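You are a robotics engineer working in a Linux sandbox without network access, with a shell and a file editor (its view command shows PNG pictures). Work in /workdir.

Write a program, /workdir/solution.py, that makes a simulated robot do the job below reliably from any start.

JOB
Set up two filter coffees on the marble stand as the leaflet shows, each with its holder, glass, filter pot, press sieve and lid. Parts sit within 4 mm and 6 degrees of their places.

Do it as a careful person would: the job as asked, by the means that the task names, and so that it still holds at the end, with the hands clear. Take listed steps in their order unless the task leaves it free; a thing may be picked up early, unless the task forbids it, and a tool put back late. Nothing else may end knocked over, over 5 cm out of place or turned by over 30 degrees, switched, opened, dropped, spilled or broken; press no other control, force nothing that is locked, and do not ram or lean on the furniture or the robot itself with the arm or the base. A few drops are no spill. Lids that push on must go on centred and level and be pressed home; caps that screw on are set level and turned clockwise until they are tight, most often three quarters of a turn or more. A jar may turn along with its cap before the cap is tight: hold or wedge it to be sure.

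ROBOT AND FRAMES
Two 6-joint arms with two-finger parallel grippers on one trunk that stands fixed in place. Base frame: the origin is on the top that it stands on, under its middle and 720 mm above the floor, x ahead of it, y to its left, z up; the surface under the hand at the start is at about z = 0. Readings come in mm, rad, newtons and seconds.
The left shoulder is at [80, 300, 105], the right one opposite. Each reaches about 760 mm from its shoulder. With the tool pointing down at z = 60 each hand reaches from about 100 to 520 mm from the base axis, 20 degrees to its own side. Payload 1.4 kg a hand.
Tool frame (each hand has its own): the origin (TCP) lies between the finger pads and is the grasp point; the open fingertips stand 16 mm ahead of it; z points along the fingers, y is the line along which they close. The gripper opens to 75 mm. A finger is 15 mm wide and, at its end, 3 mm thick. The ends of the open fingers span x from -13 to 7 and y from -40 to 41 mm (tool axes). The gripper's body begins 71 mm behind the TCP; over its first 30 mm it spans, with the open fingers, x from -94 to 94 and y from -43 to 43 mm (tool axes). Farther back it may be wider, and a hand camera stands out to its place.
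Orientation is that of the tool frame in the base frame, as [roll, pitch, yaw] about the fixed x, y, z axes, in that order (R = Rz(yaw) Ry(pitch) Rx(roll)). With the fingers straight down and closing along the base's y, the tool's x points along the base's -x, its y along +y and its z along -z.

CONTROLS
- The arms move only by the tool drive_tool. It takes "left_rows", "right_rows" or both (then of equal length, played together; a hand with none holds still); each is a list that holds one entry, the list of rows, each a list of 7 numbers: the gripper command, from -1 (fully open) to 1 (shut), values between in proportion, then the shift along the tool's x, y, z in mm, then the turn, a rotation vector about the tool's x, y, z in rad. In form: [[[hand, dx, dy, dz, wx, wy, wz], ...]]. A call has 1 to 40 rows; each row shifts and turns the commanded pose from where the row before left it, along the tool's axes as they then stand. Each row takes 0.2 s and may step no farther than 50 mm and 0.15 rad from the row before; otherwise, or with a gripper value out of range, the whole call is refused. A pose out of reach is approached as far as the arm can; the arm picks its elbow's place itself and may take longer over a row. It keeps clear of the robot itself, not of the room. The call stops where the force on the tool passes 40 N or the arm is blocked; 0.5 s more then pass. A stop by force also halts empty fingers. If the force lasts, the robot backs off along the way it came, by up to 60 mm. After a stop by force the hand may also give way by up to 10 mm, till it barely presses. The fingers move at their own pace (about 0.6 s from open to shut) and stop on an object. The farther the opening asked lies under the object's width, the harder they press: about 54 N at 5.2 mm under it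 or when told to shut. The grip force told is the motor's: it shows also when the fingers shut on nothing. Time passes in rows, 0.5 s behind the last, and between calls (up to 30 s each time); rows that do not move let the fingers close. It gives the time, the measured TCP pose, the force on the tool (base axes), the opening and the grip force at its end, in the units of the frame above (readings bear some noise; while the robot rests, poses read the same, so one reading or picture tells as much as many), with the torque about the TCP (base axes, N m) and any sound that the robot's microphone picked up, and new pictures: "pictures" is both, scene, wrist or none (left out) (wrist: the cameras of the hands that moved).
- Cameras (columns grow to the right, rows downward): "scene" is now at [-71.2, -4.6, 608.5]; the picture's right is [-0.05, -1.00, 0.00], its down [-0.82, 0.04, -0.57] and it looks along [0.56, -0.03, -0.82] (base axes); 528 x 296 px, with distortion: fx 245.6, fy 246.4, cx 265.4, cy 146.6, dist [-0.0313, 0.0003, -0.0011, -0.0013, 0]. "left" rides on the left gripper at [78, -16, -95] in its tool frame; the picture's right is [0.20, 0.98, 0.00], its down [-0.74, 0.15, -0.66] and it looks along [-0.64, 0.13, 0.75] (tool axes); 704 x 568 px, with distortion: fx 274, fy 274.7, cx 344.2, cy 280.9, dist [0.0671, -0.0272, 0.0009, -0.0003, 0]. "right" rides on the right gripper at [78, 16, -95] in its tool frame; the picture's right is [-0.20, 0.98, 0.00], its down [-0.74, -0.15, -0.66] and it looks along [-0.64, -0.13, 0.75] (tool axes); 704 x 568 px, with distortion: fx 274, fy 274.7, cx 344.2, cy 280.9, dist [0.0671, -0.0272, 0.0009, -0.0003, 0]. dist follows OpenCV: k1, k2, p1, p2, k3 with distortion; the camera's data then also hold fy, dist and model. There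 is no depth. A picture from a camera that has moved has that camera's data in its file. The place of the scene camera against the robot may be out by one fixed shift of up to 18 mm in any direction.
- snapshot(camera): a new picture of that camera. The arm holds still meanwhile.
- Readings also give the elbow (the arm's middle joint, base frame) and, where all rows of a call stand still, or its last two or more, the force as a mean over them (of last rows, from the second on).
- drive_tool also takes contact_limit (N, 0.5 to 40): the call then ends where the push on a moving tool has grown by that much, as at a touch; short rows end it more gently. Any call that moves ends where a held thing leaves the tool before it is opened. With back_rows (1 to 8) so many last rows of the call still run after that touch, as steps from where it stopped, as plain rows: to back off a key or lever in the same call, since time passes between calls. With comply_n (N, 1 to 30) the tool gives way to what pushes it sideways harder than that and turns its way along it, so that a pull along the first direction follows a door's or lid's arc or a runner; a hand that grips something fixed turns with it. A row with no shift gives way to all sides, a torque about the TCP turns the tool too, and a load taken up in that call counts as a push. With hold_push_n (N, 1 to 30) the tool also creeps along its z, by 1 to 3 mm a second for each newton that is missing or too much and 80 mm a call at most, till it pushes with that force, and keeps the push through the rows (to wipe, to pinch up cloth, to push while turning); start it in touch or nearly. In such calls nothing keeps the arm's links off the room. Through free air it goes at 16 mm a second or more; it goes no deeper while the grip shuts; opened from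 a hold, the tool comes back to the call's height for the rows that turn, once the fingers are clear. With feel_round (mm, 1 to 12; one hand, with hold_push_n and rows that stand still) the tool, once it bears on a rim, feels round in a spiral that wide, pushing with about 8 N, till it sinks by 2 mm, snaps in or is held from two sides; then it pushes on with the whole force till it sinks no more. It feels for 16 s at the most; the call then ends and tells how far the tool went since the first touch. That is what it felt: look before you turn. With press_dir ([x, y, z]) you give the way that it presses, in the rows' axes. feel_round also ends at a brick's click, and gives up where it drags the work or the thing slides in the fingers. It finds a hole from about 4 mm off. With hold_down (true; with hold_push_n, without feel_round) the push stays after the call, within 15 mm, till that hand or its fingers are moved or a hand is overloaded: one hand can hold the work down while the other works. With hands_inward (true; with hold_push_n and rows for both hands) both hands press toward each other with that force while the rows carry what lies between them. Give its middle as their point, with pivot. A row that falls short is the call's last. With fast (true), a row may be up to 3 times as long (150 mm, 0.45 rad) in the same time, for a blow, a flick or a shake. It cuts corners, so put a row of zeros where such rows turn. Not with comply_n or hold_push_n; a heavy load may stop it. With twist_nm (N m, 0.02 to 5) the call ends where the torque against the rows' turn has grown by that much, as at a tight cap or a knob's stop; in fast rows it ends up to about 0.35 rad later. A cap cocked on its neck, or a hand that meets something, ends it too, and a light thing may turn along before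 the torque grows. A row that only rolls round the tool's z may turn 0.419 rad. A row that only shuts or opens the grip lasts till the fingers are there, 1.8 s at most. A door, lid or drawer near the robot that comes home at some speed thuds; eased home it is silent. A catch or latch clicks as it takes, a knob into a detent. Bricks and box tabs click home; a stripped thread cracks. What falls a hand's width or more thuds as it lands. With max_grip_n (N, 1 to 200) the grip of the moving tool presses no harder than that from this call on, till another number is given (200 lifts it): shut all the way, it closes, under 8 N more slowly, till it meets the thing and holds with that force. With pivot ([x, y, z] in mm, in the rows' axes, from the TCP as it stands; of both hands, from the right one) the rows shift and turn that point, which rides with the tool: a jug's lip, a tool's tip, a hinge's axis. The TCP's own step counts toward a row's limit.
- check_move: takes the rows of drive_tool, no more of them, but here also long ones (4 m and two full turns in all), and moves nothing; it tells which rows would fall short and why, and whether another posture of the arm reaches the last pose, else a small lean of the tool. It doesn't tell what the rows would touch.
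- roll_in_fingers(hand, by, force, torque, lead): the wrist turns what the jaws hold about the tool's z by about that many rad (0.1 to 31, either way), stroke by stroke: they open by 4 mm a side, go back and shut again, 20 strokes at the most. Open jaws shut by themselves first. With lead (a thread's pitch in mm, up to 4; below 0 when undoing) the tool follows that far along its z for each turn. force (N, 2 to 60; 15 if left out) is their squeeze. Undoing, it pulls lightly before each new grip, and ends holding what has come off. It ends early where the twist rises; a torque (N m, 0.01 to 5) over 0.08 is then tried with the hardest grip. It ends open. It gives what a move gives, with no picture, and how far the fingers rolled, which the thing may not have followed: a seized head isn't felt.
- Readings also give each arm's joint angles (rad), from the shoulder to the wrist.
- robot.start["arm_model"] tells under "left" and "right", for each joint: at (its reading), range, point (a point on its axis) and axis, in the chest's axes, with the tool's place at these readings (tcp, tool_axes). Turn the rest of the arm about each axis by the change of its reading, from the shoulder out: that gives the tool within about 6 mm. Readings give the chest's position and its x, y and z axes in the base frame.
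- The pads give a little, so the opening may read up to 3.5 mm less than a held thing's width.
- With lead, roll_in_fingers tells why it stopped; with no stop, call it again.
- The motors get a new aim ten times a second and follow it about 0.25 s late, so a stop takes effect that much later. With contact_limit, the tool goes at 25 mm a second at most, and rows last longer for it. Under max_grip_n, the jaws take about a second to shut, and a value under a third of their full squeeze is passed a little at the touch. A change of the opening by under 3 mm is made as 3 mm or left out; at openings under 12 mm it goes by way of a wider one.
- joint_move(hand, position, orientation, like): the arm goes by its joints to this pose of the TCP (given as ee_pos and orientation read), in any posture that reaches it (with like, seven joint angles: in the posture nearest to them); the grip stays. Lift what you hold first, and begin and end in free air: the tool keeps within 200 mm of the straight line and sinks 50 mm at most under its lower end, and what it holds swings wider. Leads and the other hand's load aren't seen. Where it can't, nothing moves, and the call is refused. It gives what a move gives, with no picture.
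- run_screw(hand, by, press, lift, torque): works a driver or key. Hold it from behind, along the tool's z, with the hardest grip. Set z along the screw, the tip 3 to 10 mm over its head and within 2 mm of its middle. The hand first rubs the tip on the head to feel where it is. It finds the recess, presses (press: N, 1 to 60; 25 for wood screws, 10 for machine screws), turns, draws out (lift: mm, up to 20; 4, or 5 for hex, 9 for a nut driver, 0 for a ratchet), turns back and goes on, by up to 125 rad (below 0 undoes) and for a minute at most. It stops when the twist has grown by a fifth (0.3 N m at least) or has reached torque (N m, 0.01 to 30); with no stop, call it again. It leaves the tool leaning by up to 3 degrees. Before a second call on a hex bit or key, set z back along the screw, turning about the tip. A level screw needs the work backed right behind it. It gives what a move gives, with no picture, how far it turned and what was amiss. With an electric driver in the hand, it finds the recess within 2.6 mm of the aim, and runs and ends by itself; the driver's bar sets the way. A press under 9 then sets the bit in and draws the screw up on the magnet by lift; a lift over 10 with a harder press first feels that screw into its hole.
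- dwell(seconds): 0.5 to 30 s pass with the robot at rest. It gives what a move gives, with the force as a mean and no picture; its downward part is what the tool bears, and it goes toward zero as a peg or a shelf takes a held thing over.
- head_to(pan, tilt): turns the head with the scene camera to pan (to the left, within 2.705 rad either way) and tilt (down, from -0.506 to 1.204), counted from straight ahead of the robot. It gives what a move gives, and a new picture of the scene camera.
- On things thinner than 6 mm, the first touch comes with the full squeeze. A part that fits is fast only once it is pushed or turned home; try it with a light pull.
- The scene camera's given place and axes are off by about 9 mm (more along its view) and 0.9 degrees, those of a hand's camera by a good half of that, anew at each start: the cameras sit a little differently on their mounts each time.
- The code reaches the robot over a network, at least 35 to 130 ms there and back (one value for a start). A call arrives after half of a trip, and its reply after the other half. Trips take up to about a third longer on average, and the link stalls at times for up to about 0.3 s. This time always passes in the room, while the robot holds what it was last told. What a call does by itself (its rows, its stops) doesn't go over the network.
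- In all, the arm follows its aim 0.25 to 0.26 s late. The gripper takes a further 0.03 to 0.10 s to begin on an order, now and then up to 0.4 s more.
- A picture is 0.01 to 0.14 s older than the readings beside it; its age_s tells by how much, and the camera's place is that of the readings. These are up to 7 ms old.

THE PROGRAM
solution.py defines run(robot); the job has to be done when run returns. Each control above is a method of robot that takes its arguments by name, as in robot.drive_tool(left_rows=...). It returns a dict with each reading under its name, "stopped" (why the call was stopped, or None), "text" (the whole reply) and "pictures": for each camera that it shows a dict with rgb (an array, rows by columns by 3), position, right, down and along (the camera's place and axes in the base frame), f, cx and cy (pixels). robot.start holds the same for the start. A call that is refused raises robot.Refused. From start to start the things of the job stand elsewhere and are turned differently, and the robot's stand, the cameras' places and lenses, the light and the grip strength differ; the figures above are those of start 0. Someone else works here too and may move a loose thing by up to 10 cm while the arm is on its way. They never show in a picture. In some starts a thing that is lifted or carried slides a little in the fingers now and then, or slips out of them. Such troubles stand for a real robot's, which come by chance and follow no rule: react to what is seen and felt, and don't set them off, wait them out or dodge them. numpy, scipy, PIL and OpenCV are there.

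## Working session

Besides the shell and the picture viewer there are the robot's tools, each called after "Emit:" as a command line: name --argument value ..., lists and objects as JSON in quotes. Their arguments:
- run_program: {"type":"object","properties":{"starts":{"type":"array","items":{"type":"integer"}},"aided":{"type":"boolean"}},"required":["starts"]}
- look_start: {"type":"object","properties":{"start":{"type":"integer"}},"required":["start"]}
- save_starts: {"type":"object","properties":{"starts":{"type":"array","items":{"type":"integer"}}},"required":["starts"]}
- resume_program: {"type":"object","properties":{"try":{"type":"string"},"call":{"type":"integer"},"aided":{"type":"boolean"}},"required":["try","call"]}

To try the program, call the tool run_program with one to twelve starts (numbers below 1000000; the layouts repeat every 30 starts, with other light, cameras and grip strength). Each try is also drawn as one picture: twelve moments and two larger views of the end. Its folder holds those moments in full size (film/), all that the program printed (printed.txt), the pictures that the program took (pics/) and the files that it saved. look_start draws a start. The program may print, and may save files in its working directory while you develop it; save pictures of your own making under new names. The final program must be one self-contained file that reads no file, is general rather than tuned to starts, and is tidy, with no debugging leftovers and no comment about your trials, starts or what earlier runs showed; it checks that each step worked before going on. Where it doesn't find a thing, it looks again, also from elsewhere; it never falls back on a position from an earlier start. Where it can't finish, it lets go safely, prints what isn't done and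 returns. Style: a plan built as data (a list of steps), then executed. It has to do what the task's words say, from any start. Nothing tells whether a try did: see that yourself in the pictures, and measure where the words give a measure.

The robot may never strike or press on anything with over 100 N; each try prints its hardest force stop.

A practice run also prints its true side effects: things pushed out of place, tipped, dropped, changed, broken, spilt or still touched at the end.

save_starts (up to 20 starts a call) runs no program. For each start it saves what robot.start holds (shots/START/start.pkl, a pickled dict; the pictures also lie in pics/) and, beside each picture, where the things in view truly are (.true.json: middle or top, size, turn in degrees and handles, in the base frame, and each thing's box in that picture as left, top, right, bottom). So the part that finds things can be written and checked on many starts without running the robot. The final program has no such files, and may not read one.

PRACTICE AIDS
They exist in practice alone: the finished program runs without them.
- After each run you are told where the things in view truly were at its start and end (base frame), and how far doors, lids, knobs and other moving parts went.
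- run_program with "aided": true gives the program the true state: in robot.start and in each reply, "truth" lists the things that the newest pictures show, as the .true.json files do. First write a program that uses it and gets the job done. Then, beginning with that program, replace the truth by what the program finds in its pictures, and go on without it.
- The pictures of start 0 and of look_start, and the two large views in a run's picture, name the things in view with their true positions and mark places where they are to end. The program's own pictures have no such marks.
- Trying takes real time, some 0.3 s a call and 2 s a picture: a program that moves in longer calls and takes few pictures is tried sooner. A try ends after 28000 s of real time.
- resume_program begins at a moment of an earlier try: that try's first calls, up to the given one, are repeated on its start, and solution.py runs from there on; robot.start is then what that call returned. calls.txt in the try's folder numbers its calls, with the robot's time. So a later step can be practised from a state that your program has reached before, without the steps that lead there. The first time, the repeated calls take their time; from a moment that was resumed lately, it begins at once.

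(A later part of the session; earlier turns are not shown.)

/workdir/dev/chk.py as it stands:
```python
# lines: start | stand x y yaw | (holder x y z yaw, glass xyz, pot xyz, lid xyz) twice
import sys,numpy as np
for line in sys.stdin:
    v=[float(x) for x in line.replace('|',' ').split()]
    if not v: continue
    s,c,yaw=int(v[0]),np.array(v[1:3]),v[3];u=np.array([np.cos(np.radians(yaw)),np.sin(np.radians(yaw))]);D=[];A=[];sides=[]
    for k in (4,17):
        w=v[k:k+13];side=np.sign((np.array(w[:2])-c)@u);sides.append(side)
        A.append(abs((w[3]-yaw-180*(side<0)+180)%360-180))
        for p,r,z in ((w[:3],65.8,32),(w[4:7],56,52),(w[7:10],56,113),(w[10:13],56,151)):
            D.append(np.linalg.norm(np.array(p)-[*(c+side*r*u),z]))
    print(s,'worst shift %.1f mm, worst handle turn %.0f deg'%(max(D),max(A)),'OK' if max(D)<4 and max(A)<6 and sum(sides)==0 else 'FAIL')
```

Emit:
run_program --starts '[4020,4321,4623,4926,5228]'

```text
start 4020: the program ran to its end; ended at 793 s after 331 calls; force stops 0; side effects: none; picture: runs/027_start4020/film.png
truly, at the start (base frame, mm): marble stand middle [279.0, -122.0, 9.0], turned 178.0 degrees; glass holder middle [224.0, 271.0, 31.0], turned -166.0 degrees; coffee glass middle [465.0, 162.0, 50.0], turned 37.0 degrees; filter pot middle [456.0, 29.0, 39.0], turned -168.0 degrees; press sieve middle [362.0, 135.0, 27.0], turned -90.0 degrees; filter lid middle [204.0, 27.0, 22.0], turned 31.0 degrees; glass holder middle [301.0, -488.0, 34.0], turned -20.0 degrees; coffee glass middle [433.0, -515.0, 50.0], turned -151.0 degrees; filter pot middle [448.0, -304.0, 35.0], turned 130.0 degrees; press sieve middle [409.0, -412.0, 27.0], turned -94.0 degrees; filter lid middle [246.0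, -380.0, 26.0], turned -130.0 degrees; left filter coffee parts board middle [357.0, 135.0, 5.0], turned -90.0 degrees; right filter coffee parts board middle [355.0, -443.0, 5.0], turned -88.0 degrees
truly, at the end (base frame, mm): marble stand middle [279.0, -122.0, 9.0], turned 178.0 degrees; glass holder middle [213.0, -119.0, 32.0], turned 178.0 degrees; coffee glass middle [223.0, -120.0, 52.0], turned -20.0 degrees; filter pot middle [223.0, -120.0, 113.0], turned 131.0 degrees; filter lid middle [224.0, -119.0, 151.0], turned 84.0 degrees; glass holder middle [345.0, -124.0, 32.0], turned -1.0 degrees; coffee glass middle [336.0, -124.0, 52.0], turned -157.0 degrees; filter pot middle [335.0, -123.0, 113.0], turned 127.0 degrees; filter lid middle [334.0, -123.0, 151.0], turned -37.0 degrees; right filter coffee parts board middle [355.0, -443.0, 5.0], turned -88.0 degrees; left filter coffee parts board middle [357.0, 135.0, 5.0], turned -90.0 degrees
Both filter coffees are set up.

start 4321: the program ran to its end; ended at 1043 s after 398 calls; force stops 0; side effects: none; picture: runs/027_start4321/film.png
truly, at the start (base frame, mm): marble stand middle [363.0, 88.0, 9.0], turned -24.0 degrees; coffee glass middle [417.0, 409.0, 50.0], turned -51.0 degrees; filter pot middle [308.0, 463.0, 34.0], turned 10.0 degrees; press sieve middle [344.0, 232.0, 27.0], turned 6.0 degrees; filter lid middle [183.0, 264.0, 16.0], turned 100.0 degrees; glass holder middle [281.0, -271.0, 34.0], turned 122.0 degrees; coffee glass middle [485.0, -375.0, 27.0], turned -6.0 degrees; filter pot middle [378.0, -111.0, 39.0], turned -6.0 degrees; press sieve middle [356.0, -200.0, 27.0], turned -81.0 degrees; filter lid middle [207.0, -179.0, 26.0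], turned -29.0 degrees; left filter coffee parts board middle [354.0, 324.0, 5.0], turned -88.0 degrees; right filter coffee parts board middle [351.0, -201.0, 5.0], turned -81.0 degrees; filter coffee leaflet middle [624.0, 19.0, 133.0], turned -89.0 degrees
truly, at the end (base frame, mm): marble stand middle [363.0, 88.0, 9.0], turned -24.0 degrees; glass holder middle [423.0, 62.0, 32.0], turned -24.0 degrees; coffee glass middle [414.0, 65.0, 52.0], turned -94.0 degrees; filter pot middle [414.0, 65.0, 113.0], turned -15.0 degrees; filter lid middle [415.0, 65.0, 151.0], turned 85.0 degrees; glass holder middle [304.0, 116.0, 32.0], turned 156.0 degrees; coffee glass middle [312.0, 112.0, 52.0], turned 36.0 degrees; filter pot middle [311.0, 112.0, 113.0], turned 69.0 degrees; filter lid middle [311.0, 112.0, 151.0], turned 91.0 degrees; left filter coffee parts board middle [354.0, 324.0, 5.0], turned -88.0 degrees; right filter coffee parts board middle [351.0, -201.0, 5.0], turned -81.0 degrees
The right coffee's sieve is not where it was.
Both filter coffees are set up.

start 4623: the program ran to its end; ended at 874 s after 359 calls; force stops 0; side effects: none; picture: runs/027_start4623/film.png
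truly, at the start (base frame, mm): marble stand middle [288.0, -34.0, 9.0], turned -169.0 degrees; glass holder middle [235.0, 325.0, 34.0], turned -153.0 degrees; coffee glass middle [324.0, 122.0, 50.0], turned 60.0 degrees; filter pot middle [447.0, 134.0, 39.0], turned 91.0 degrees; press sieve middle [468.0, 221.0, 27.0], turned 151.0 degrees; filter lid middle [213.0, 179.0, 26.0], turned 175.0 degrees; glass holder middle [281.0, -349.0, 34.0], turned -92.0 degrees; coffee glass middle [451.0, -490.0, 27.0], turned 157.0 degrees; filter pot middle [464.0, -182.0, 39.0], turned -92.0 degrees; press sieve middle [486.0, -309.0, 27.0], turned 157.0 degrees; filter lid middle [207.0, -238.0, 22.0], turned 75.0 degrees; right filter coffee parts board middle [358.0, -292.0, 5.0], turned -92.0 degrees; left filter coffee parts board middle [337.0, 222.0, 5.0], turned -94.0 degrees; filter coffee leaflet middle [622.0, -30.0, 133.0], turned -90.0 degrees
truly, at the end (base frame, mm): marble stand middle [288.0, -34.0, 9.0], turned -169.0 degrees; glass holder middle [224.0, -46.0, 32.0], turned -169.0 degrees; coffee glass middle [233.0, -45.0, 52.0], turned 35.0 degrees; filter pot middle [234.0, -45.0, 113.0], turned -3.0 degrees; filter lid middle [234.0, -44.0, 151.0], turned -171.0 degrees; glass holder middle [353.0, -22.0, 32.0], turned 11.0 degrees; coffee glass middle [344.0, -23.0, 52.0], turned -179.0 degrees; filter pot middle [344.0, -23.0, 113.0], turned -48.0 degrees; filter lid middle [343.0, -23.0, 151.0], turned 120.0 degrees; right filter coffee parts board middle [358.0, -292.0, 5.0], turned -92.0 degrees; left filter coffee parts board middle [337.0, 222.0, 5.0], turned -94.0 degrees
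Both filter coffees are set up.

start 4926: the program ran to its end; ended at 913 s after 358 calls; force stops 0; side effects: none; picture: runs/027_start4926/film.png
truly, at the start (base frame, mm): marble stand middle [354.0, -98.0, 9.0], turned -29.0 degrees; glass holder middle [214.0, 185.0, 34.0], turned -138.0 degrees; coffee glass middle [408.0, 266.0, 50.0], turned 34.0 degrees; filter pot middle [476.0, 153.0, 39.0], turned 1.0 degrees; press sieve middle [353.0, 54.0, 27.0], turned -165.0 degrees; filter lid middle [265.0, 72.0, 26.0], turned -127.0 degrees; glass holder middle [284.0, -465.0, 35.0], turned 88.0 degrees; coffee glass middle [328.0, -314.0, 50.0], turned -71.0 degrees; filter pot middle [427.0, -335.0, 39.0], turned 138.0 degrees; press sieve middle [368.0, -433.0, 27.0], turned 155.0 degrees; filter lid middle [195.0, -242.0, 21.0], turned -90.0 degrees; right filter coffee parts board middle [357.0, -345.0, 5.0], turned -90.0 degrees; left filter coffee parts board middle [358.0, 169.0, 5.0], turned -85.0 degrees; filter coffee leaflet middle [622.0, -80.0, 133.0], turned -90.0 degrees
truly, at the end (base frame, mm): marble stand middle [354.0, -98.0, 9.0], turned -29.0 degrees; glass holder middle [296.0, -66.0, 32.0], turned 151.0 degrees; coffee glass middle [305.0, -70.0, 52.0], turned 35.0 degrees; filter pot middle [305.0, -70.0, 113.0], turned -56.0 degrees; filter lid middle [304.0, -71.0, 151.0], turned -115.0 degrees; glass holder middle [411.0, -129.0, 32.0], turned -29.0 degrees; coffee glass middle [403.0, -125.0, 52.0], turned -70.0 degrees; filter pot middle [404.0, -124.0, 113.0], turned 146.0 degrees; filter lid middle [404.0, -123.0, 151.0], turned -70.0 degrees; right filter coffee parts board middle [357.0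, -345.0, 5.0], turned -90.0 degrees; left filter coffee parts board middle [358.0, 169.0, 5.0], turned -85.0 degrees
A move was cut short: out of reach.
The left coffee's glass is not where it was.
Both filter coffees are set up.

start 5228: the program ran to its end; ended at 927 s after 354 calls; force stops 0; side effects: none; picture: runs/027_start5228/film.png
truly, at the start (base frame, mm): marble stand middle [252.0, -70.0, 9.0], turned 166.0 degrees; glass holder middle [255.0, 289.0, 34.0], turned -31.0 degrees; coffee glass middle [438.0, 435.0, 27.0], turned 179.0 degrees; filter pot middle [455.0, 145.0, 39.0], turned -100.0 degrees; press sieve middle [327.0, 154.0, 27.0], turned 93.0 degrees; filter lid middle [186.0, 123.0, 16.0], turned -161.0 degrees; glass holder middle [189.0, -248.0, 29.0], turned -98.0 degrees; coffee glass middle [442.0, -356.0, 50.0], turned -19.0 degrees; filter pot middle [456.0, -232.0, 39.0], turned -174.0 degrees; press sieve middle [305.0, -367.0, 27.0], turned 99.0 degrees; filter lid middle [279.0, -236.0, 26.0], turned 157.0 degrees; right filter coffee parts board middle [346.0, -330.0, 5.0], turned -97.0 degrees; left filter coffee parts board middle [357.0, 235.0, 5.0], turned -90.0 degrees; filter coffee leaflet middle [614.0, 25.0, 133.0], turned -91.0 degrees
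truly, at the end (base frame, mm): marble stand middle [252.0, -70.0, 9.0], turned 166.0 degrees; glass holder middle [187.0, -54.0, 32.0], turned 165.0 degrees; coffee glass middle [197.0, -56.0, 52.0], turned 67.0 degrees; filter pot middle [198.0, -56.0, 113.0], turned -174.0 degrees; filter lid middle [197.0, -56.0, 151.0], turned 150.0 degrees; glass holder middle [315.0, -84.0, 32.0], turned -13.0 degrees; coffee glass middle [306.0, -82.0, 52.0], turned -27.0 degrees; filter pot middle [306.0, -81.0, 113.0], turned -152.0 degrees; filter lid middle [307.0, -81.0, 151.0], turned 128.0 degrees; right filter coffee parts board middle [346.0, -330.0, 5.0], turned -97.0 degrees; left filter coffee parts board middle [357.0, 235.0, 5.0], turned -90.0 degrees
The left coffee's sieve is not exactly in its place.
The left coffee's sieve is not where it was.
Both filter coffees are set up.
```

```bash
cd /workdir; md5sum solution.py /tmp/final_027.py; python dev/chk.py <<'EOF'
4020 | 279 -122 178 | 213 -119 32 178 223 -120 52 223 -120 113 224 -119 151 | 345 -124 32 -1 336 -124 52 335 -123 113 334 -123 151
4321 | 363 88 -24 | 423 62 32 -24 414 65 52 414 65 113 415 65 151 | 304 116 32 156 312 112 52 311 112 113 311 112 151
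4623 | 288 -34 -169 | 224 -46 32 -169 233 -45 52 234 -45 113 234 -44 151 | 353 -22 32 11 344 -23 52 344 -23 113 343 -23 151
4926 | 354 -98 -29 | 296 -66 32 151 305 -70 52 305 -70 113 304 -71 151 | 411 -129 32 -29 403 -125 52 404 -124 113 404 -123 151
5228 | 252 -70 166 | 187 -54 32 165 197 -56 52 198 -56 113 197 -56 151 | 315 -84 32 -13 306 -82 52 306 -81 113 307 -81 151
EOF
cat dev/ends.py; python dev/ends.py runs/027_*; for d in runs/027_*; do echo $d; cat $d/printed.txt; done
```

```text
47e50772240ef54d76eed22a1f39f794  solution.py
47e50772240ef54d76eed22a1f39f794  /tmp/final_027.py
4020 worst shift 1.4 mm, worst handle turn 1 deg OK
4321 worst shift 1.7 mm, worst handle turn 0 deg OK
4623 worst shift 1.2 mm, worst handle turn 0 deg OK
4926 worst shift 2.4 mm, worst handle turn 0 deg OK
5228 worst shift 2.6 mm, worst handle turn 1 deg OK
import sys,glob,cv2,numpy as np
rows=[]
for d in sys.argv[1:]:
    F=sorted(glob.glob(d+'/film/*.png'));im=[cv2.resize(cv2.imread(f),(400,225),interpolation=cv2.INTER_AREA) for f in (F[0],F[-1])]
    r=np.hstack(im);cv2.putText(r,d.split('_')[-1],(405,220),0,.6,(0,255,255),2);rows.append(r)
if len(rows)%2: rows.append(rows[0]*0)
cv2.imwrite('/workdir/v/a.png',np.vstack([np.hstack(rows[i:i+2]) for i in range(0,len(rows),2)]))
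runs/027_start4020
Both filter coffees are set up.
runs/027_start4321
The right coffee's sieve is not where it was.
Both filter coffees are set up.
runs/027_start4623
Both filter coffees are set up.
runs/027_start4926
A move was cut short: out of reach.
The left coffee's glass is not where it was.
Both filter coffees are set up.
runs/027_start5228
The left coffee's sieve is not exactly in its place.
The left coffee's sieve is not where it was.
Both filter coffees are set up.
```

View /workdir/v/a.png

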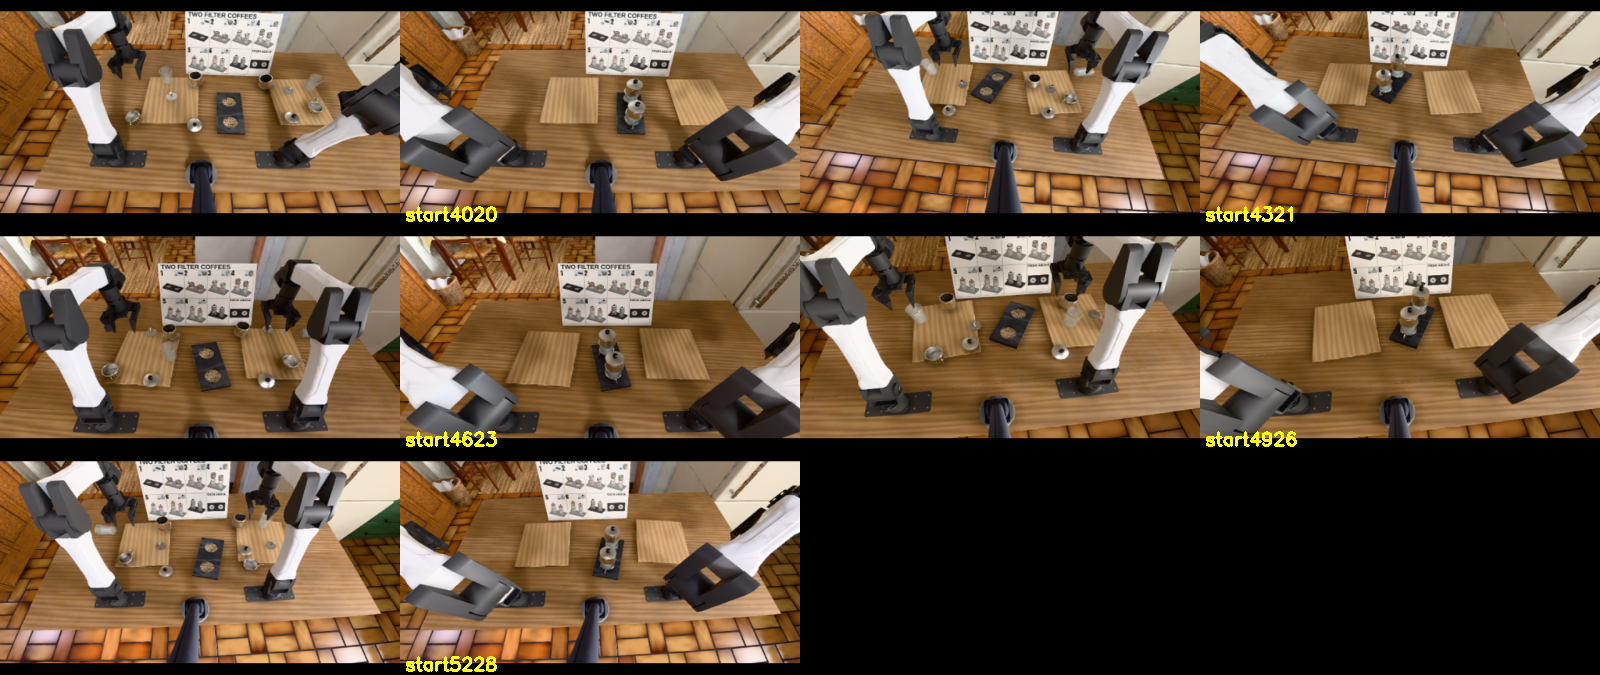

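Emit:
run_program --starts '[5529,5831,6134,6435,6737]'

```text
start 5529: the program ran to its end; ended at 1056 s after 449 calls; force stops 0; side effects: none; picture: runs/028_start5529/film.png
truly, at the start (base frame, mm): marble stand middle [342.0, -130.0, 9.0], turned 30.0 degrees; glass holder middle [216.0, 158.0, 35.0], turned -27.0 degrees; coffee glass middle [461.0, 333.0, 27.0], turned 152.0 degrees; filter pot middle [449.0, 56.0, 39.0], turned -126.0 degrees; press sieve middle [362.0, 135.0, 27.0], turned -90.0 degrees; filter lid middle [199.0, 36.0, 22.0], turned 112.0 degrees; glass holder middle [172.0, -383.0, 24.0], turned 60.0 degrees; coffee glass middle [373.0, -527.0, 50.0], turned 98.0 degrees; filter pot middle [448.0, -418.0, 39.0], turned -64.0 degrees; press sieve middle [473.0, -513.0, 27.0], turned -127.0 degrees; filter lid middle [269.0, -342.0, 26.0], turned -93.0 degrees; left filter coffee parts board middle [357.0, 135.0, 5.0], turned -90.0 degrees; right filter coffee parts board middle [341.0, -411.0, 5.0], turned -93.0 degrees
truly, at the end (base frame, mm): marble stand middle [342.0, -130.0, 9.0], turned 30.0 degrees; glass holder middle [286.0, -164.0, 32.0], turned -150.0 degrees; coffee glass middle [295.0, -159.0, 52.0], turned -108.0 degrees; filter pot middle [295.0, -159.0, 113.0], turned -121.0 degrees; filter lid middle [294.0, -159.0, 151.0], turned 156.0 degrees; glass holder middle [398.0, -96.0, 32.0], turned 31.0 degrees; coffee glass middle [390.0, -100.0, 52.0], turned 92.0 degrees; filter pot middle [390.0, -102.0, 113.0], turned -1.0 degrees; filter lid middle [391.0, -102.0, 151.0], turned -10.0 degrees; right filter coffee parts board middle [341.0, -411.0, 5.0], turned -93.0 degrees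; left filter coffee parts board middle [357.0, 135.0, 5.0], turned -90.0 degrees
The left coffee's holder did not go down into its seat.
The left coffee's holder did not go down into its seat.
Both filter coffees are set up.

start 5831: the program ran to its end; ended at 772 s after 331 calls; force stops 0; side effects: none; picture: runs/028_start5831/film.png
truly, at the start (base frame, mm): marble stand middle [253.0, -13.0, 9.0], turned 149.0 degrees; glass holder middle [270.0, 378.0, 29.0], turned 150.0 degrees; coffee glass middle [401.0, 429.0, 27.0], turned 7.0 degrees; filter pot middle [452.0, 264.0, 39.0], turned 127.0 degrees; press sieve middle [504.0, 362.0, 24.0], turned -100.0 degrees; filter lid middle [199.0, 257.0, 22.0], turned -100.0 degrees; glass holder middle [286.0, -386.0, 34.0], turned -81.0 degrees; coffee glass middle [451.0, -386.0, 50.0], turned 179.0 degrees; filter pot middle [440.0, -192.0, 39.0], turned -162.0 degrees; press sieve middle [339.0, -225.0, 27.0], turned 27.0 degrees; filter lid middle [235.0, -233.0, 26.0], turned -173.0 degrees; right filter coffee parts board middle [351.0, -316.0, 5.0], turned -81.0 degrees; left filter coffee parts board middle [358.0, 238.0, 5.0], turned -88.0 degrees; filter coffee leaflet middle [625.0, 55.0, 133.0], turned -90.0 degrees
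truly, at the end (base frame, mm): marble stand middle [253.0, -13.0, 9.0], turned 149.0 degrees; glass holder middle [196.0, 21.0, 32.0], turned 149.0 degrees; coffee glass middle [204.0, 16.0, 52.0], turned -150.0 degrees; filter pot middle [205.0, 16.0, 113.0], turned 39.0 degrees; filter lid middle [205.0, 17.0, 151.0], turned 179.0 degrees; glass holder middle [309.0, -46.0, 32.0], turned -31.0 degrees; coffee glass middle [300.0, -41.0, 52.0], turned -165.0 degrees; filter pot middle [301.0, -40.0, 113.0], turned -118.0 degrees; filter lid middle [301.0, -41.0, 151.0], turned -109.0 degrees; right filter coffee parts board middle [351.0, -316.0, 5.0], turned -81.0 degrees; left filter coffee parts board middle [358.0, 238.0, 5.0], turned -88.0 degrees
Both filter coffees are set up.

start 6134: the program ran to its end; ended at 746 s after 325 calls; force stops 0; side effects: none; picture: runs/028_start6134/film.png
truly, at the start (base frame, mm): marble stand middle [277.0, -20.0, 9.0], turned -3.0 degrees; glass holder middle [213.0, 369.0, 34.0], turned 150.0 degrees; coffee glass middle [398.0, 380.0, 50.0], turned -34.0 degrees; filter pot middle [405.0, 199.0, 39.0], turned 80.0 degrees; press sieve middle [511.0, 384.0, 23.0], turned -136.0 degrees; filter lid middle [272.0, 187.0, 26.0], turned -134.0 degrees; glass holder middle [298.0, -279.0, 34.0], turned -11.0 degrees; coffee glass middle [494.0, -331.0, 50.0], turned -136.0 degrees; filter pot middle [438.0, -189.0, 39.0], turned 20.0 degrees; press sieve middle [336.0, -140.0, 27.0], turned -173.0 degrees; filter lid middle [243.0, -184.0, 26.0], turned -41.0 degrees; left filter coffee parts board middle [357.0, 285.0, 5.0], turned -90.0 degrees; right filter coffee parts board middle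 [353.0, -247.0, 5.0], turned -82.0 degrees; filter coffee leaflet middle [626.0, 37.0, 133.0], turned -91.0 degrees
truly, at the end (base frame, mm): marble stand middle [277.0, -20.0, 9.0], turned -3.0 degrees; glass holder middle [211.0, -16.0, 32.0], turned 177.0 degrees; coffee glass middle [221.0, -18.0, 52.0], turned -99.0 degrees; filter pot middle [221.0, -18.0, 113.0], turned 16.0 degrees; filter lid middle [221.0, -16.0, 151.0], turned 144.0 degrees; glass holder middle [343.0, -24.0, 32.0], turned -3.0 degrees; coffee glass middle [333.0, -23.0, 52.0], turned -85.0 degrees; filter pot middle [334.0, -23.0, 113.0], turned 53.0 degrees; filter lid middle [334.0, -24.0, 151.0], turned -73.0 degrees; left filter coffee parts board middle [357.0, 285.0, 5.0], turned -90.0 degrees; right filter coffee parts board middle [353.0, -247.0, 5.0], turned -82.0 degrees
Both filter coffees are set up.

start 6435: the program ran to its end; ended at 770 s after 312 calls; force stops 0; side effects: none; picture: runs/028_start6435/film.png
truly, at the start (base frame, mm): marble stand middle [251.0, 112.0, 9.0], turned -176.0 degrees; glass holder middle [227.0, 389.0, 34.0], turned 63.0 degrees; coffee glass middle [482.0, 360.0, 50.0], turned 117.0 degrees; filter pot middle [394.0, 325.0, 39.0], turned 1.0 degrees; press sieve middle [501.0, 443.0, 24.0], turned 3.0 degrees; filter lid middle [281.0, 281.0, 26.0], turned -135.0 degrees; glass holder middle [290.0, -331.0, 34.0], turned -20.0 degrees; coffee glass middle [479.0, -308.0, 50.0], turned -105.0 degrees; filter pot middle [429.0, -116.0, 39.0], turned 32.0 degrees; press sieve middle [390.0, -225.0, 27.0], turned -108.0 degrees; filter lid middle [213.0, -119.0, 26.0], turned -144.0 degrees; right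 filter coffee parts board middle [342.0, -207.0, 5.0], turned -84.0 degrees; left filter coffee parts board middle [355.0, 314.0, 5.0], turned -91.0 degrees; filter coffee leaflet middle [622.0, 88.0, 133.0], turned -88.0 degrees
truly, at the end (base frame, mm): marble stand middle [251.0, 112.0, 9.0], turned -176.0 degrees; glass holder middle [317.0, 118.0, 32.0], turned 4.0 degrees; coffee glass middle [307.0, 116.0, 52.0], turned 124.0 degrees; filter pot middle [307.0, 116.0, 113.0], turned -66.0 degrees; filter lid middle [307.0, 117.0, 151.0], turned -148.0 degrees; glass holder middle [186.0, 107.0, 32.0], turned -175.0 degrees; coffee glass middle [195.0, 108.0, 52.0], turned -37.0 degrees; filter pot middle [196.0, 108.0, 113.0], turned 135.0 degrees; filter lid middle [195.0, 108.0, 151.0], turned -81.0 degrees; left filter coffee parts board middle [355.0, 314.0, 5.0], turned -91.0 degrees; right filter coffee parts board middle [342.0, -207.0, 5.0], turned -84.0 degrees
Both filter coffees are set up.

start 6737: the program ran to its end; ended at 914 s after 379 calls; force stops 0; side effects: none; picture: runs/028_start6737/film.png
truly, at the start (base frame, mm): marble stand middle [339.0, -8.0, 9.0], turned -17.0 degrees; glass holder middle [177.0, 160.0, 24.0], turned -60.0 degrees; coffee glass middle [455.0, 332.0, 50.0], turned -84.0 degrees; filter pot middle [361.0, 166.0, 39.0], turned 40.0 degrees; press sieve middle [330.0, 315.0, 27.0], turned 73.0 degrees; filter lid middle [246.0, 293.0, 26.0], turned 18.0 degrees; glass holder middle [146.0, -187.0, 24.0], turned 90.0 degrees; coffee glass middle [346.0, -352.0, 50.0], turned 64.0 degrees; filter pot middle [331.0, -179.0, 39.0], turned 2.0 degrees; press sieve middle [414.0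, -222.0, 27.0], turned 53.0 degrees; filter lid middle [235.0, -270.0, 26.0], turned 74.0 degrees; left filter coffee parts board middle [337.0, 242.0, 5.0], turned -83.0 degrees; right filter coffee parts board middle [309.0, -270.0, 5.0], turned -101.0 degrees; filter coffee leaflet middle [621.0, -64.0, 133.0], turned -92.0 degrees
truly, at the end (base frame, mm): marble stand middle [339.0, -8.0, 9.0], turned -17.0 degrees; glass holder middle [276.0, 11.0, 32.0], turned 163.0 degrees; coffee glass middle [286.0, 8.0, 52.0], turned -99.0 degrees; filter pot middle [286.0, 8.0, 113.0], turned -35.0 degrees; filter lid middle [286.0, 9.0, 151.0], turned -63.0 degrees; glass holder middle [402.0, -26.0, 32.0], turned -16.0 degrees; coffee glass middle [392.0, -24.0, 52.0], turned 95.0 degrees; filter pot middle [392.0, -24.0, 113.0], turned 19.0 degrees; filter lid middle [391.0, -23.0, 151.0], turned 148.0 degrees; right filter coffee parts board middle [309.0, -270.0, 5.0], turned -101.0 degrees; left filter coffee parts board middle [337.0, 242.0, 5.0], turned -83.0 degrees
The right coffee's sieve is not where it was.
Both filter coffees are set up.
```

```bash
cd /workdir; python dev/chk.py <<'EOF'
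5529 | 342 -130 30 | 286 -164 32 -150 295 -159 52 295 -159 113 294 -159 151 | 398 -96 32 31 390 -100 52 390 -102 113 391 -102 151
5831 | 253 -13 149 | 196 21 32 149 204 16 52 205 16 113 205 17 151 | 309 -46 32 -31 300 -41 52 301 -40 113 301 -41 151
6134 | 277 -20 -3 | 211 -16 32 177 221 -18 52 221 -18 113 221 -16 151 | 343 -24 32 -3 333 -23 52 334 -23 113 334 -24 151
6435 | 251 112 -176 | 317 118 32 4 307 116 52 307 116 113 307 117 151 | 186 107 32 -175 195 108 52 196 108 113 195 108 151
6737 | 339 -8 -17 | 276 11 32 163 286 8 52 286 8 113 286 9 151 | 402 -26 32 -16 392 -24 52 392 -24 113 391 -23 151
EOF
python dev/ends.py runs/028_*; md5sum solution.py runs/027_*/solution.py runs/028_*/solution.py; ls runs/028_start5529; head -5 runs/028_start5529/calls.txt | cut -c1-300; for d in runs/027_* runs/028_*; do echo "== $d"; grep -i -n "thud\|crash\|left the\|slip\|reach\|stopped\|sound" $d/calls.txt | cut -c1-260 | head; done
```

```text
5529 worst shift 2.1 mm, worst handle turn 1 deg OK
5831 worst shift 1.8 mm, worst handle turn 0 deg OK
6134 worst shift 1.5 mm, worst handle turn 0 deg OK
6435 worst shift 1.5 mm, worst handle turn 1 deg OK
6737 worst shift 2.1 mm, worst handle turn 1 deg OK
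47e50772240ef54d76eed22a1f39f794  solution.py
47e50772240ef54d76eed22a1f39f794  runs/027_start4020/solution.py
47e50772240ef54d76eed22a1f39f794  runs/027_start4321/solution.py
47e50772240ef54d76eed22a1f39f794  runs/027_start4623/solution.py
47e50772240ef54d76eed22a1f39f794  runs/027_start4926/solution.py
47e50772240ef54d76eed22a1f39f794  runs/027_start5228/solution.py
47e50772240ef54d76eed22a1f39f794  runs/028_start5529/solution.py
47e50772240ef54d76eed22a1f39f794  runs/028_start5831/solution.py
47e50772240ef54d76eed22a1f39f794  runs/028_start6134/solution.py
47e50772240ef54d76eed22a1f39f794  runs/028_start6435/solution.py
47e50772240ef54d76eed22a1f39f794  runs/028_start6737/solution.py
calls.txt
film
film.png
pics
printed.txt
solution.py
1 1.4 s drive_tool
2 6.9 s drive_tool
3 9.2 s drive_tool
4 11.5 s drive_tool
5 15.2 s drive_tool
== runs/027_start4020
== runs/027_start4321
== runs/027_start4623
== runs/027_start4926
== runs/027_start5228
== runs/028_start5529
== runs/028_start5831
== runs/028_start6134
== runs/028_start6435
== runs/028_start6737
```

View /workdir/v/a.png

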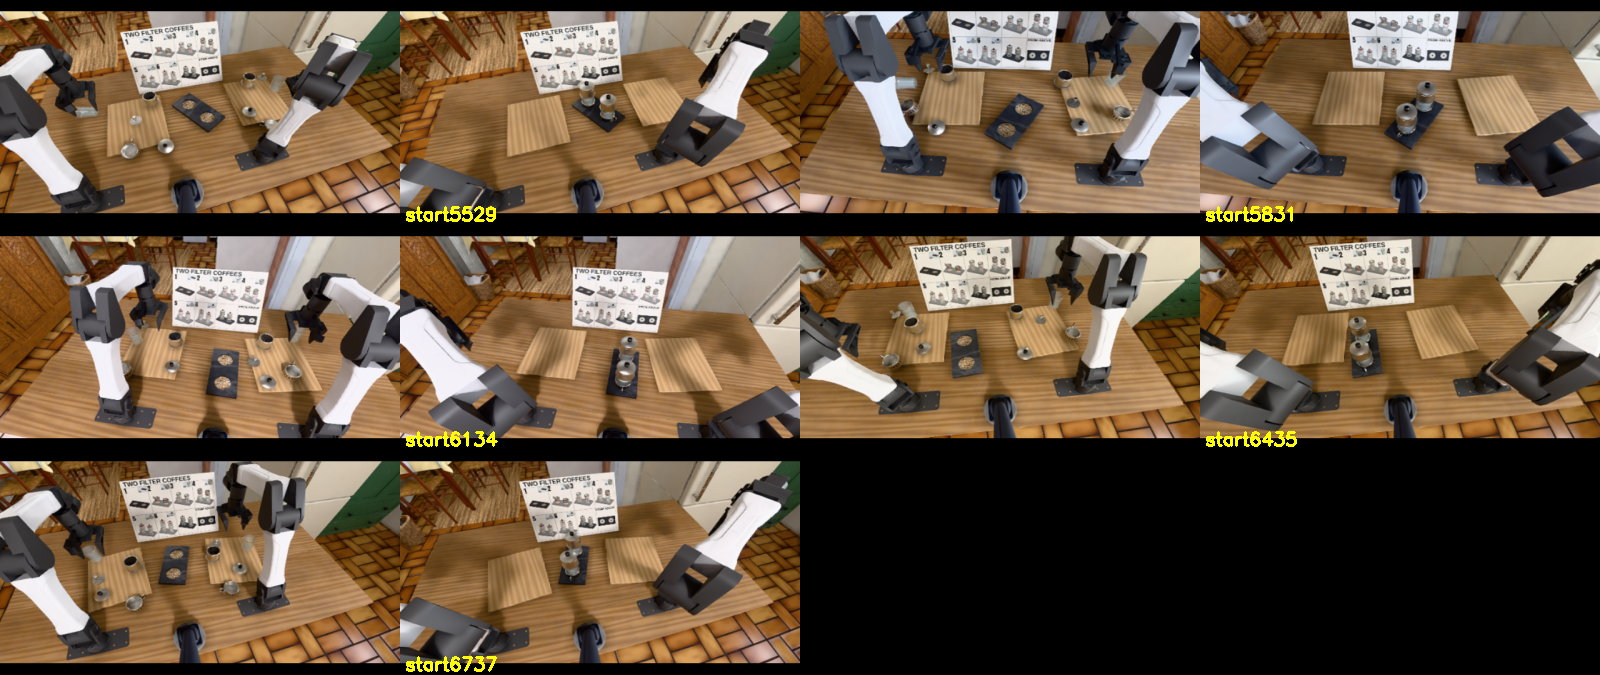

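```bash
cd /workdir; ls runs/027_start5228/pics | head -5; ls runs/027_start5228/pics | wc -l; ls runs/027_start5228/film; cat > /tmp/m.py <<'EOF'
import glob,cv2,numpy as np,sys,os
d,a,b=sys.argv[1],float(sys.argv[2]),float(sys.argv[3])
F=[f for f in sorted(glob.glob(d+'/pics/*.png')+glob.glob(d+'/pics/*.jpg')) if 'scene' not in f]
F=F[int(a*len(F)):int(b*len(F))][:48]
ims=[]
for f in F:
    im=cv2.resize(cv2.imread(f),(246,198),interpolation=cv2.INTER_AREA);cv2.putText(im,os.path.basename(f)[:-4],(2,12),0,.45,(0,255,255),1);ims.append(im)
while len(ims)%8: ims.append(ims[0]*0)
cv2.imwrite(sys.argv[4],np.vstack([np.hstack(ims[i:i+8]) for i in range(0,len(ims),8)]))
print(len(F))
EOF
python /tmp/m.py runs/027_start5228 0.68 0.92 v/b.png; python /tmp/m.py runs/027_start4926 0.33 0.6 v/c.png; grep -n -i "start [0-9]\|trial\|earlier run\|debug\|TODO\|truth" solution.py; head -30 solution.py
```

```text
000_left.json
000_left.png
000_right.json
000_right.png
000_scene.json
264
00_0s.png
01_33s.png
02_72s.png
03_103s.png
04_166s.png
05_210s.png
06_292s.png
07_369s.png
08_460s.png
09_571s.png
10_752s.png
11_927s.png
31
36
"""Sets up two filter coffees on the marble stand.

The hand cameras first survey the table, and the same pictures calibrate both arms. Then PLAN is carried
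out in the leaflet's order: holders (handles outward), glasses, pots, sieves, lids. Each part is looked at
again before it is gripped, measured in the fingers against the stand, lowered until it bears, and checked
in its place before the next step begins. A part that has moved or fallen is looked for; one that can't
be seated as it lies is first set down at a stopover and taken anew.

Lengths are in mm and angles in rad, unless marked otherwise. Poses are 4 x 4 transforms.
"""
import itertools
from contextlib import suppress
from copy import copy
from dataclasses import dataclass, replace
from functools import cached_property, lru_cache, partial

import cv2
import numpy as np
from scipy import ndimage
from scipy.linalg import block_diag
from scipy.sparse.csgraph import dijkstra
from scipy.spatial import ConvexHull
from scipy.spatial.transform import Rotation

HANDS = ("left", "right")
UP = np.array([0.0, 0.0, 1.0])
DEG = np.pi / 180


# ---------------------------------------------------------------- geometry
```

View /workdir/v/b.png

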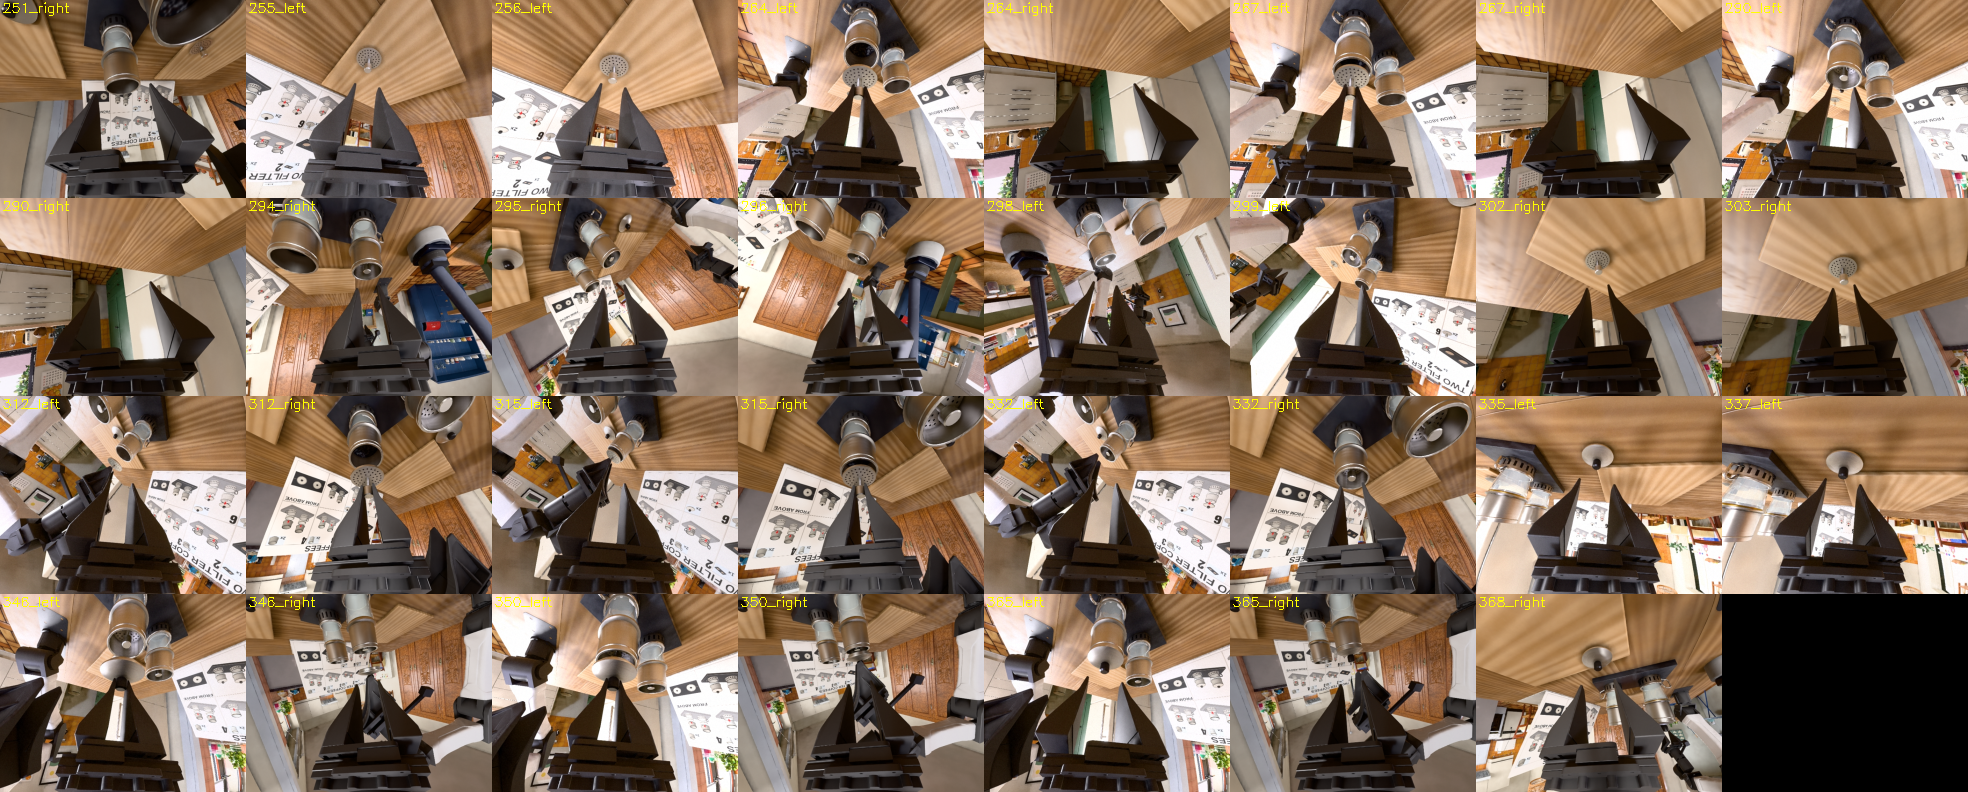

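View /workdir/v/c.png

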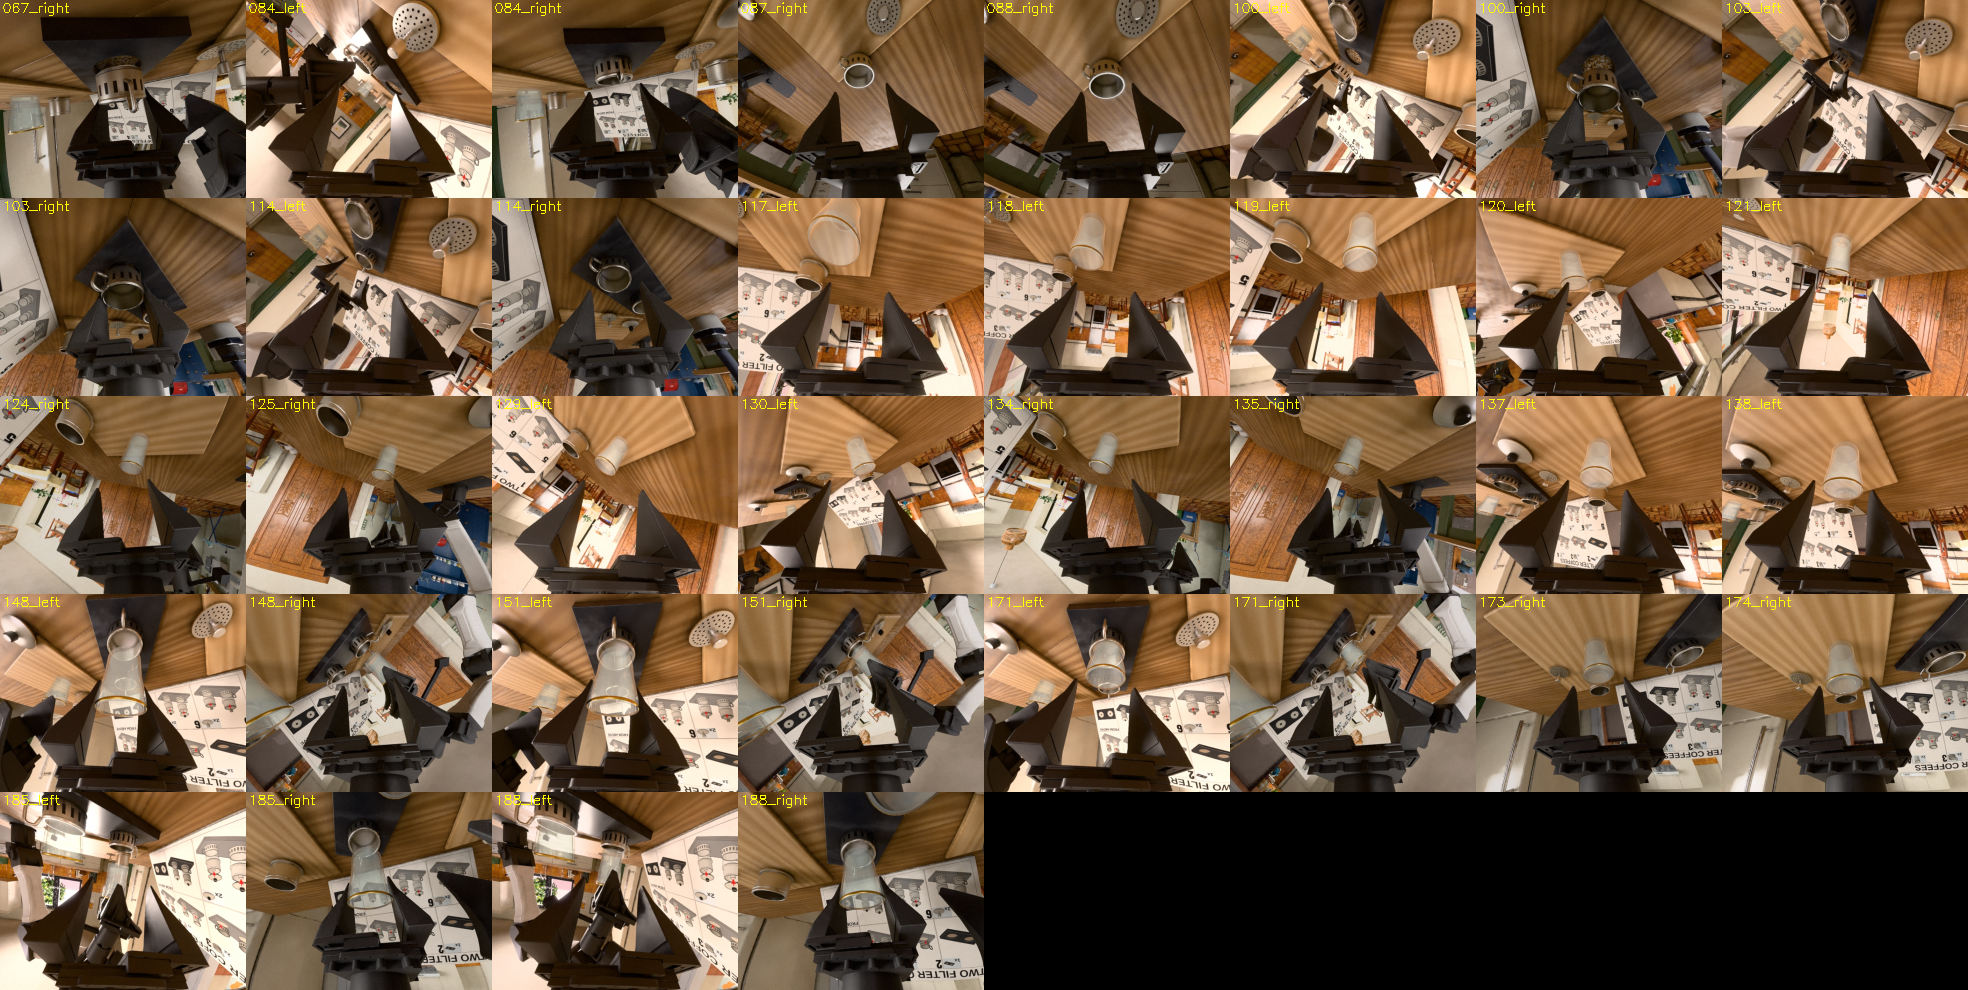

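```bash
cd /workdir; cat > /tmp/m.py <<'EOF'
import glob,cv2,numpy as np,os
rows=[]
for d in sorted(glob.glob('runs/027_*')+glob.glob('runs/028_*')):
    N=sorted({os.path.basename(f).split('_')[0] for f in glob.glob(d+'/pics/*_left.png')}&{os.path.basename(f).split('_')[0] for f in glob.glob(d+'/pics/*_right.png')},key=int)
    ims=[]
    for n in (N[-7],N[-6]):
        for h in ('left','right'):
            im=cv2.resize(cv2.imread(f'{d}/pics/{n}_{h}.png')[0:330,190:560],(245,218),interpolation=cv2.INTER_AREA)
            cv2.putText(im,f'{d[-4:]} {n}{h[0]}',(2,12),0,.45,(0,255,255),1);ims.append(im)
    rows.append(np.hstack(ims))
cv2.imwrite('v/b.png',np.vstack([np.hstack(rows[i:i+2]) for i in range(0,10,2)]))
EOF
python /tmp/m.py; md5sum solution.py
```

```text
47e50772240ef54d76eed22a1f39f794  solution.py
```

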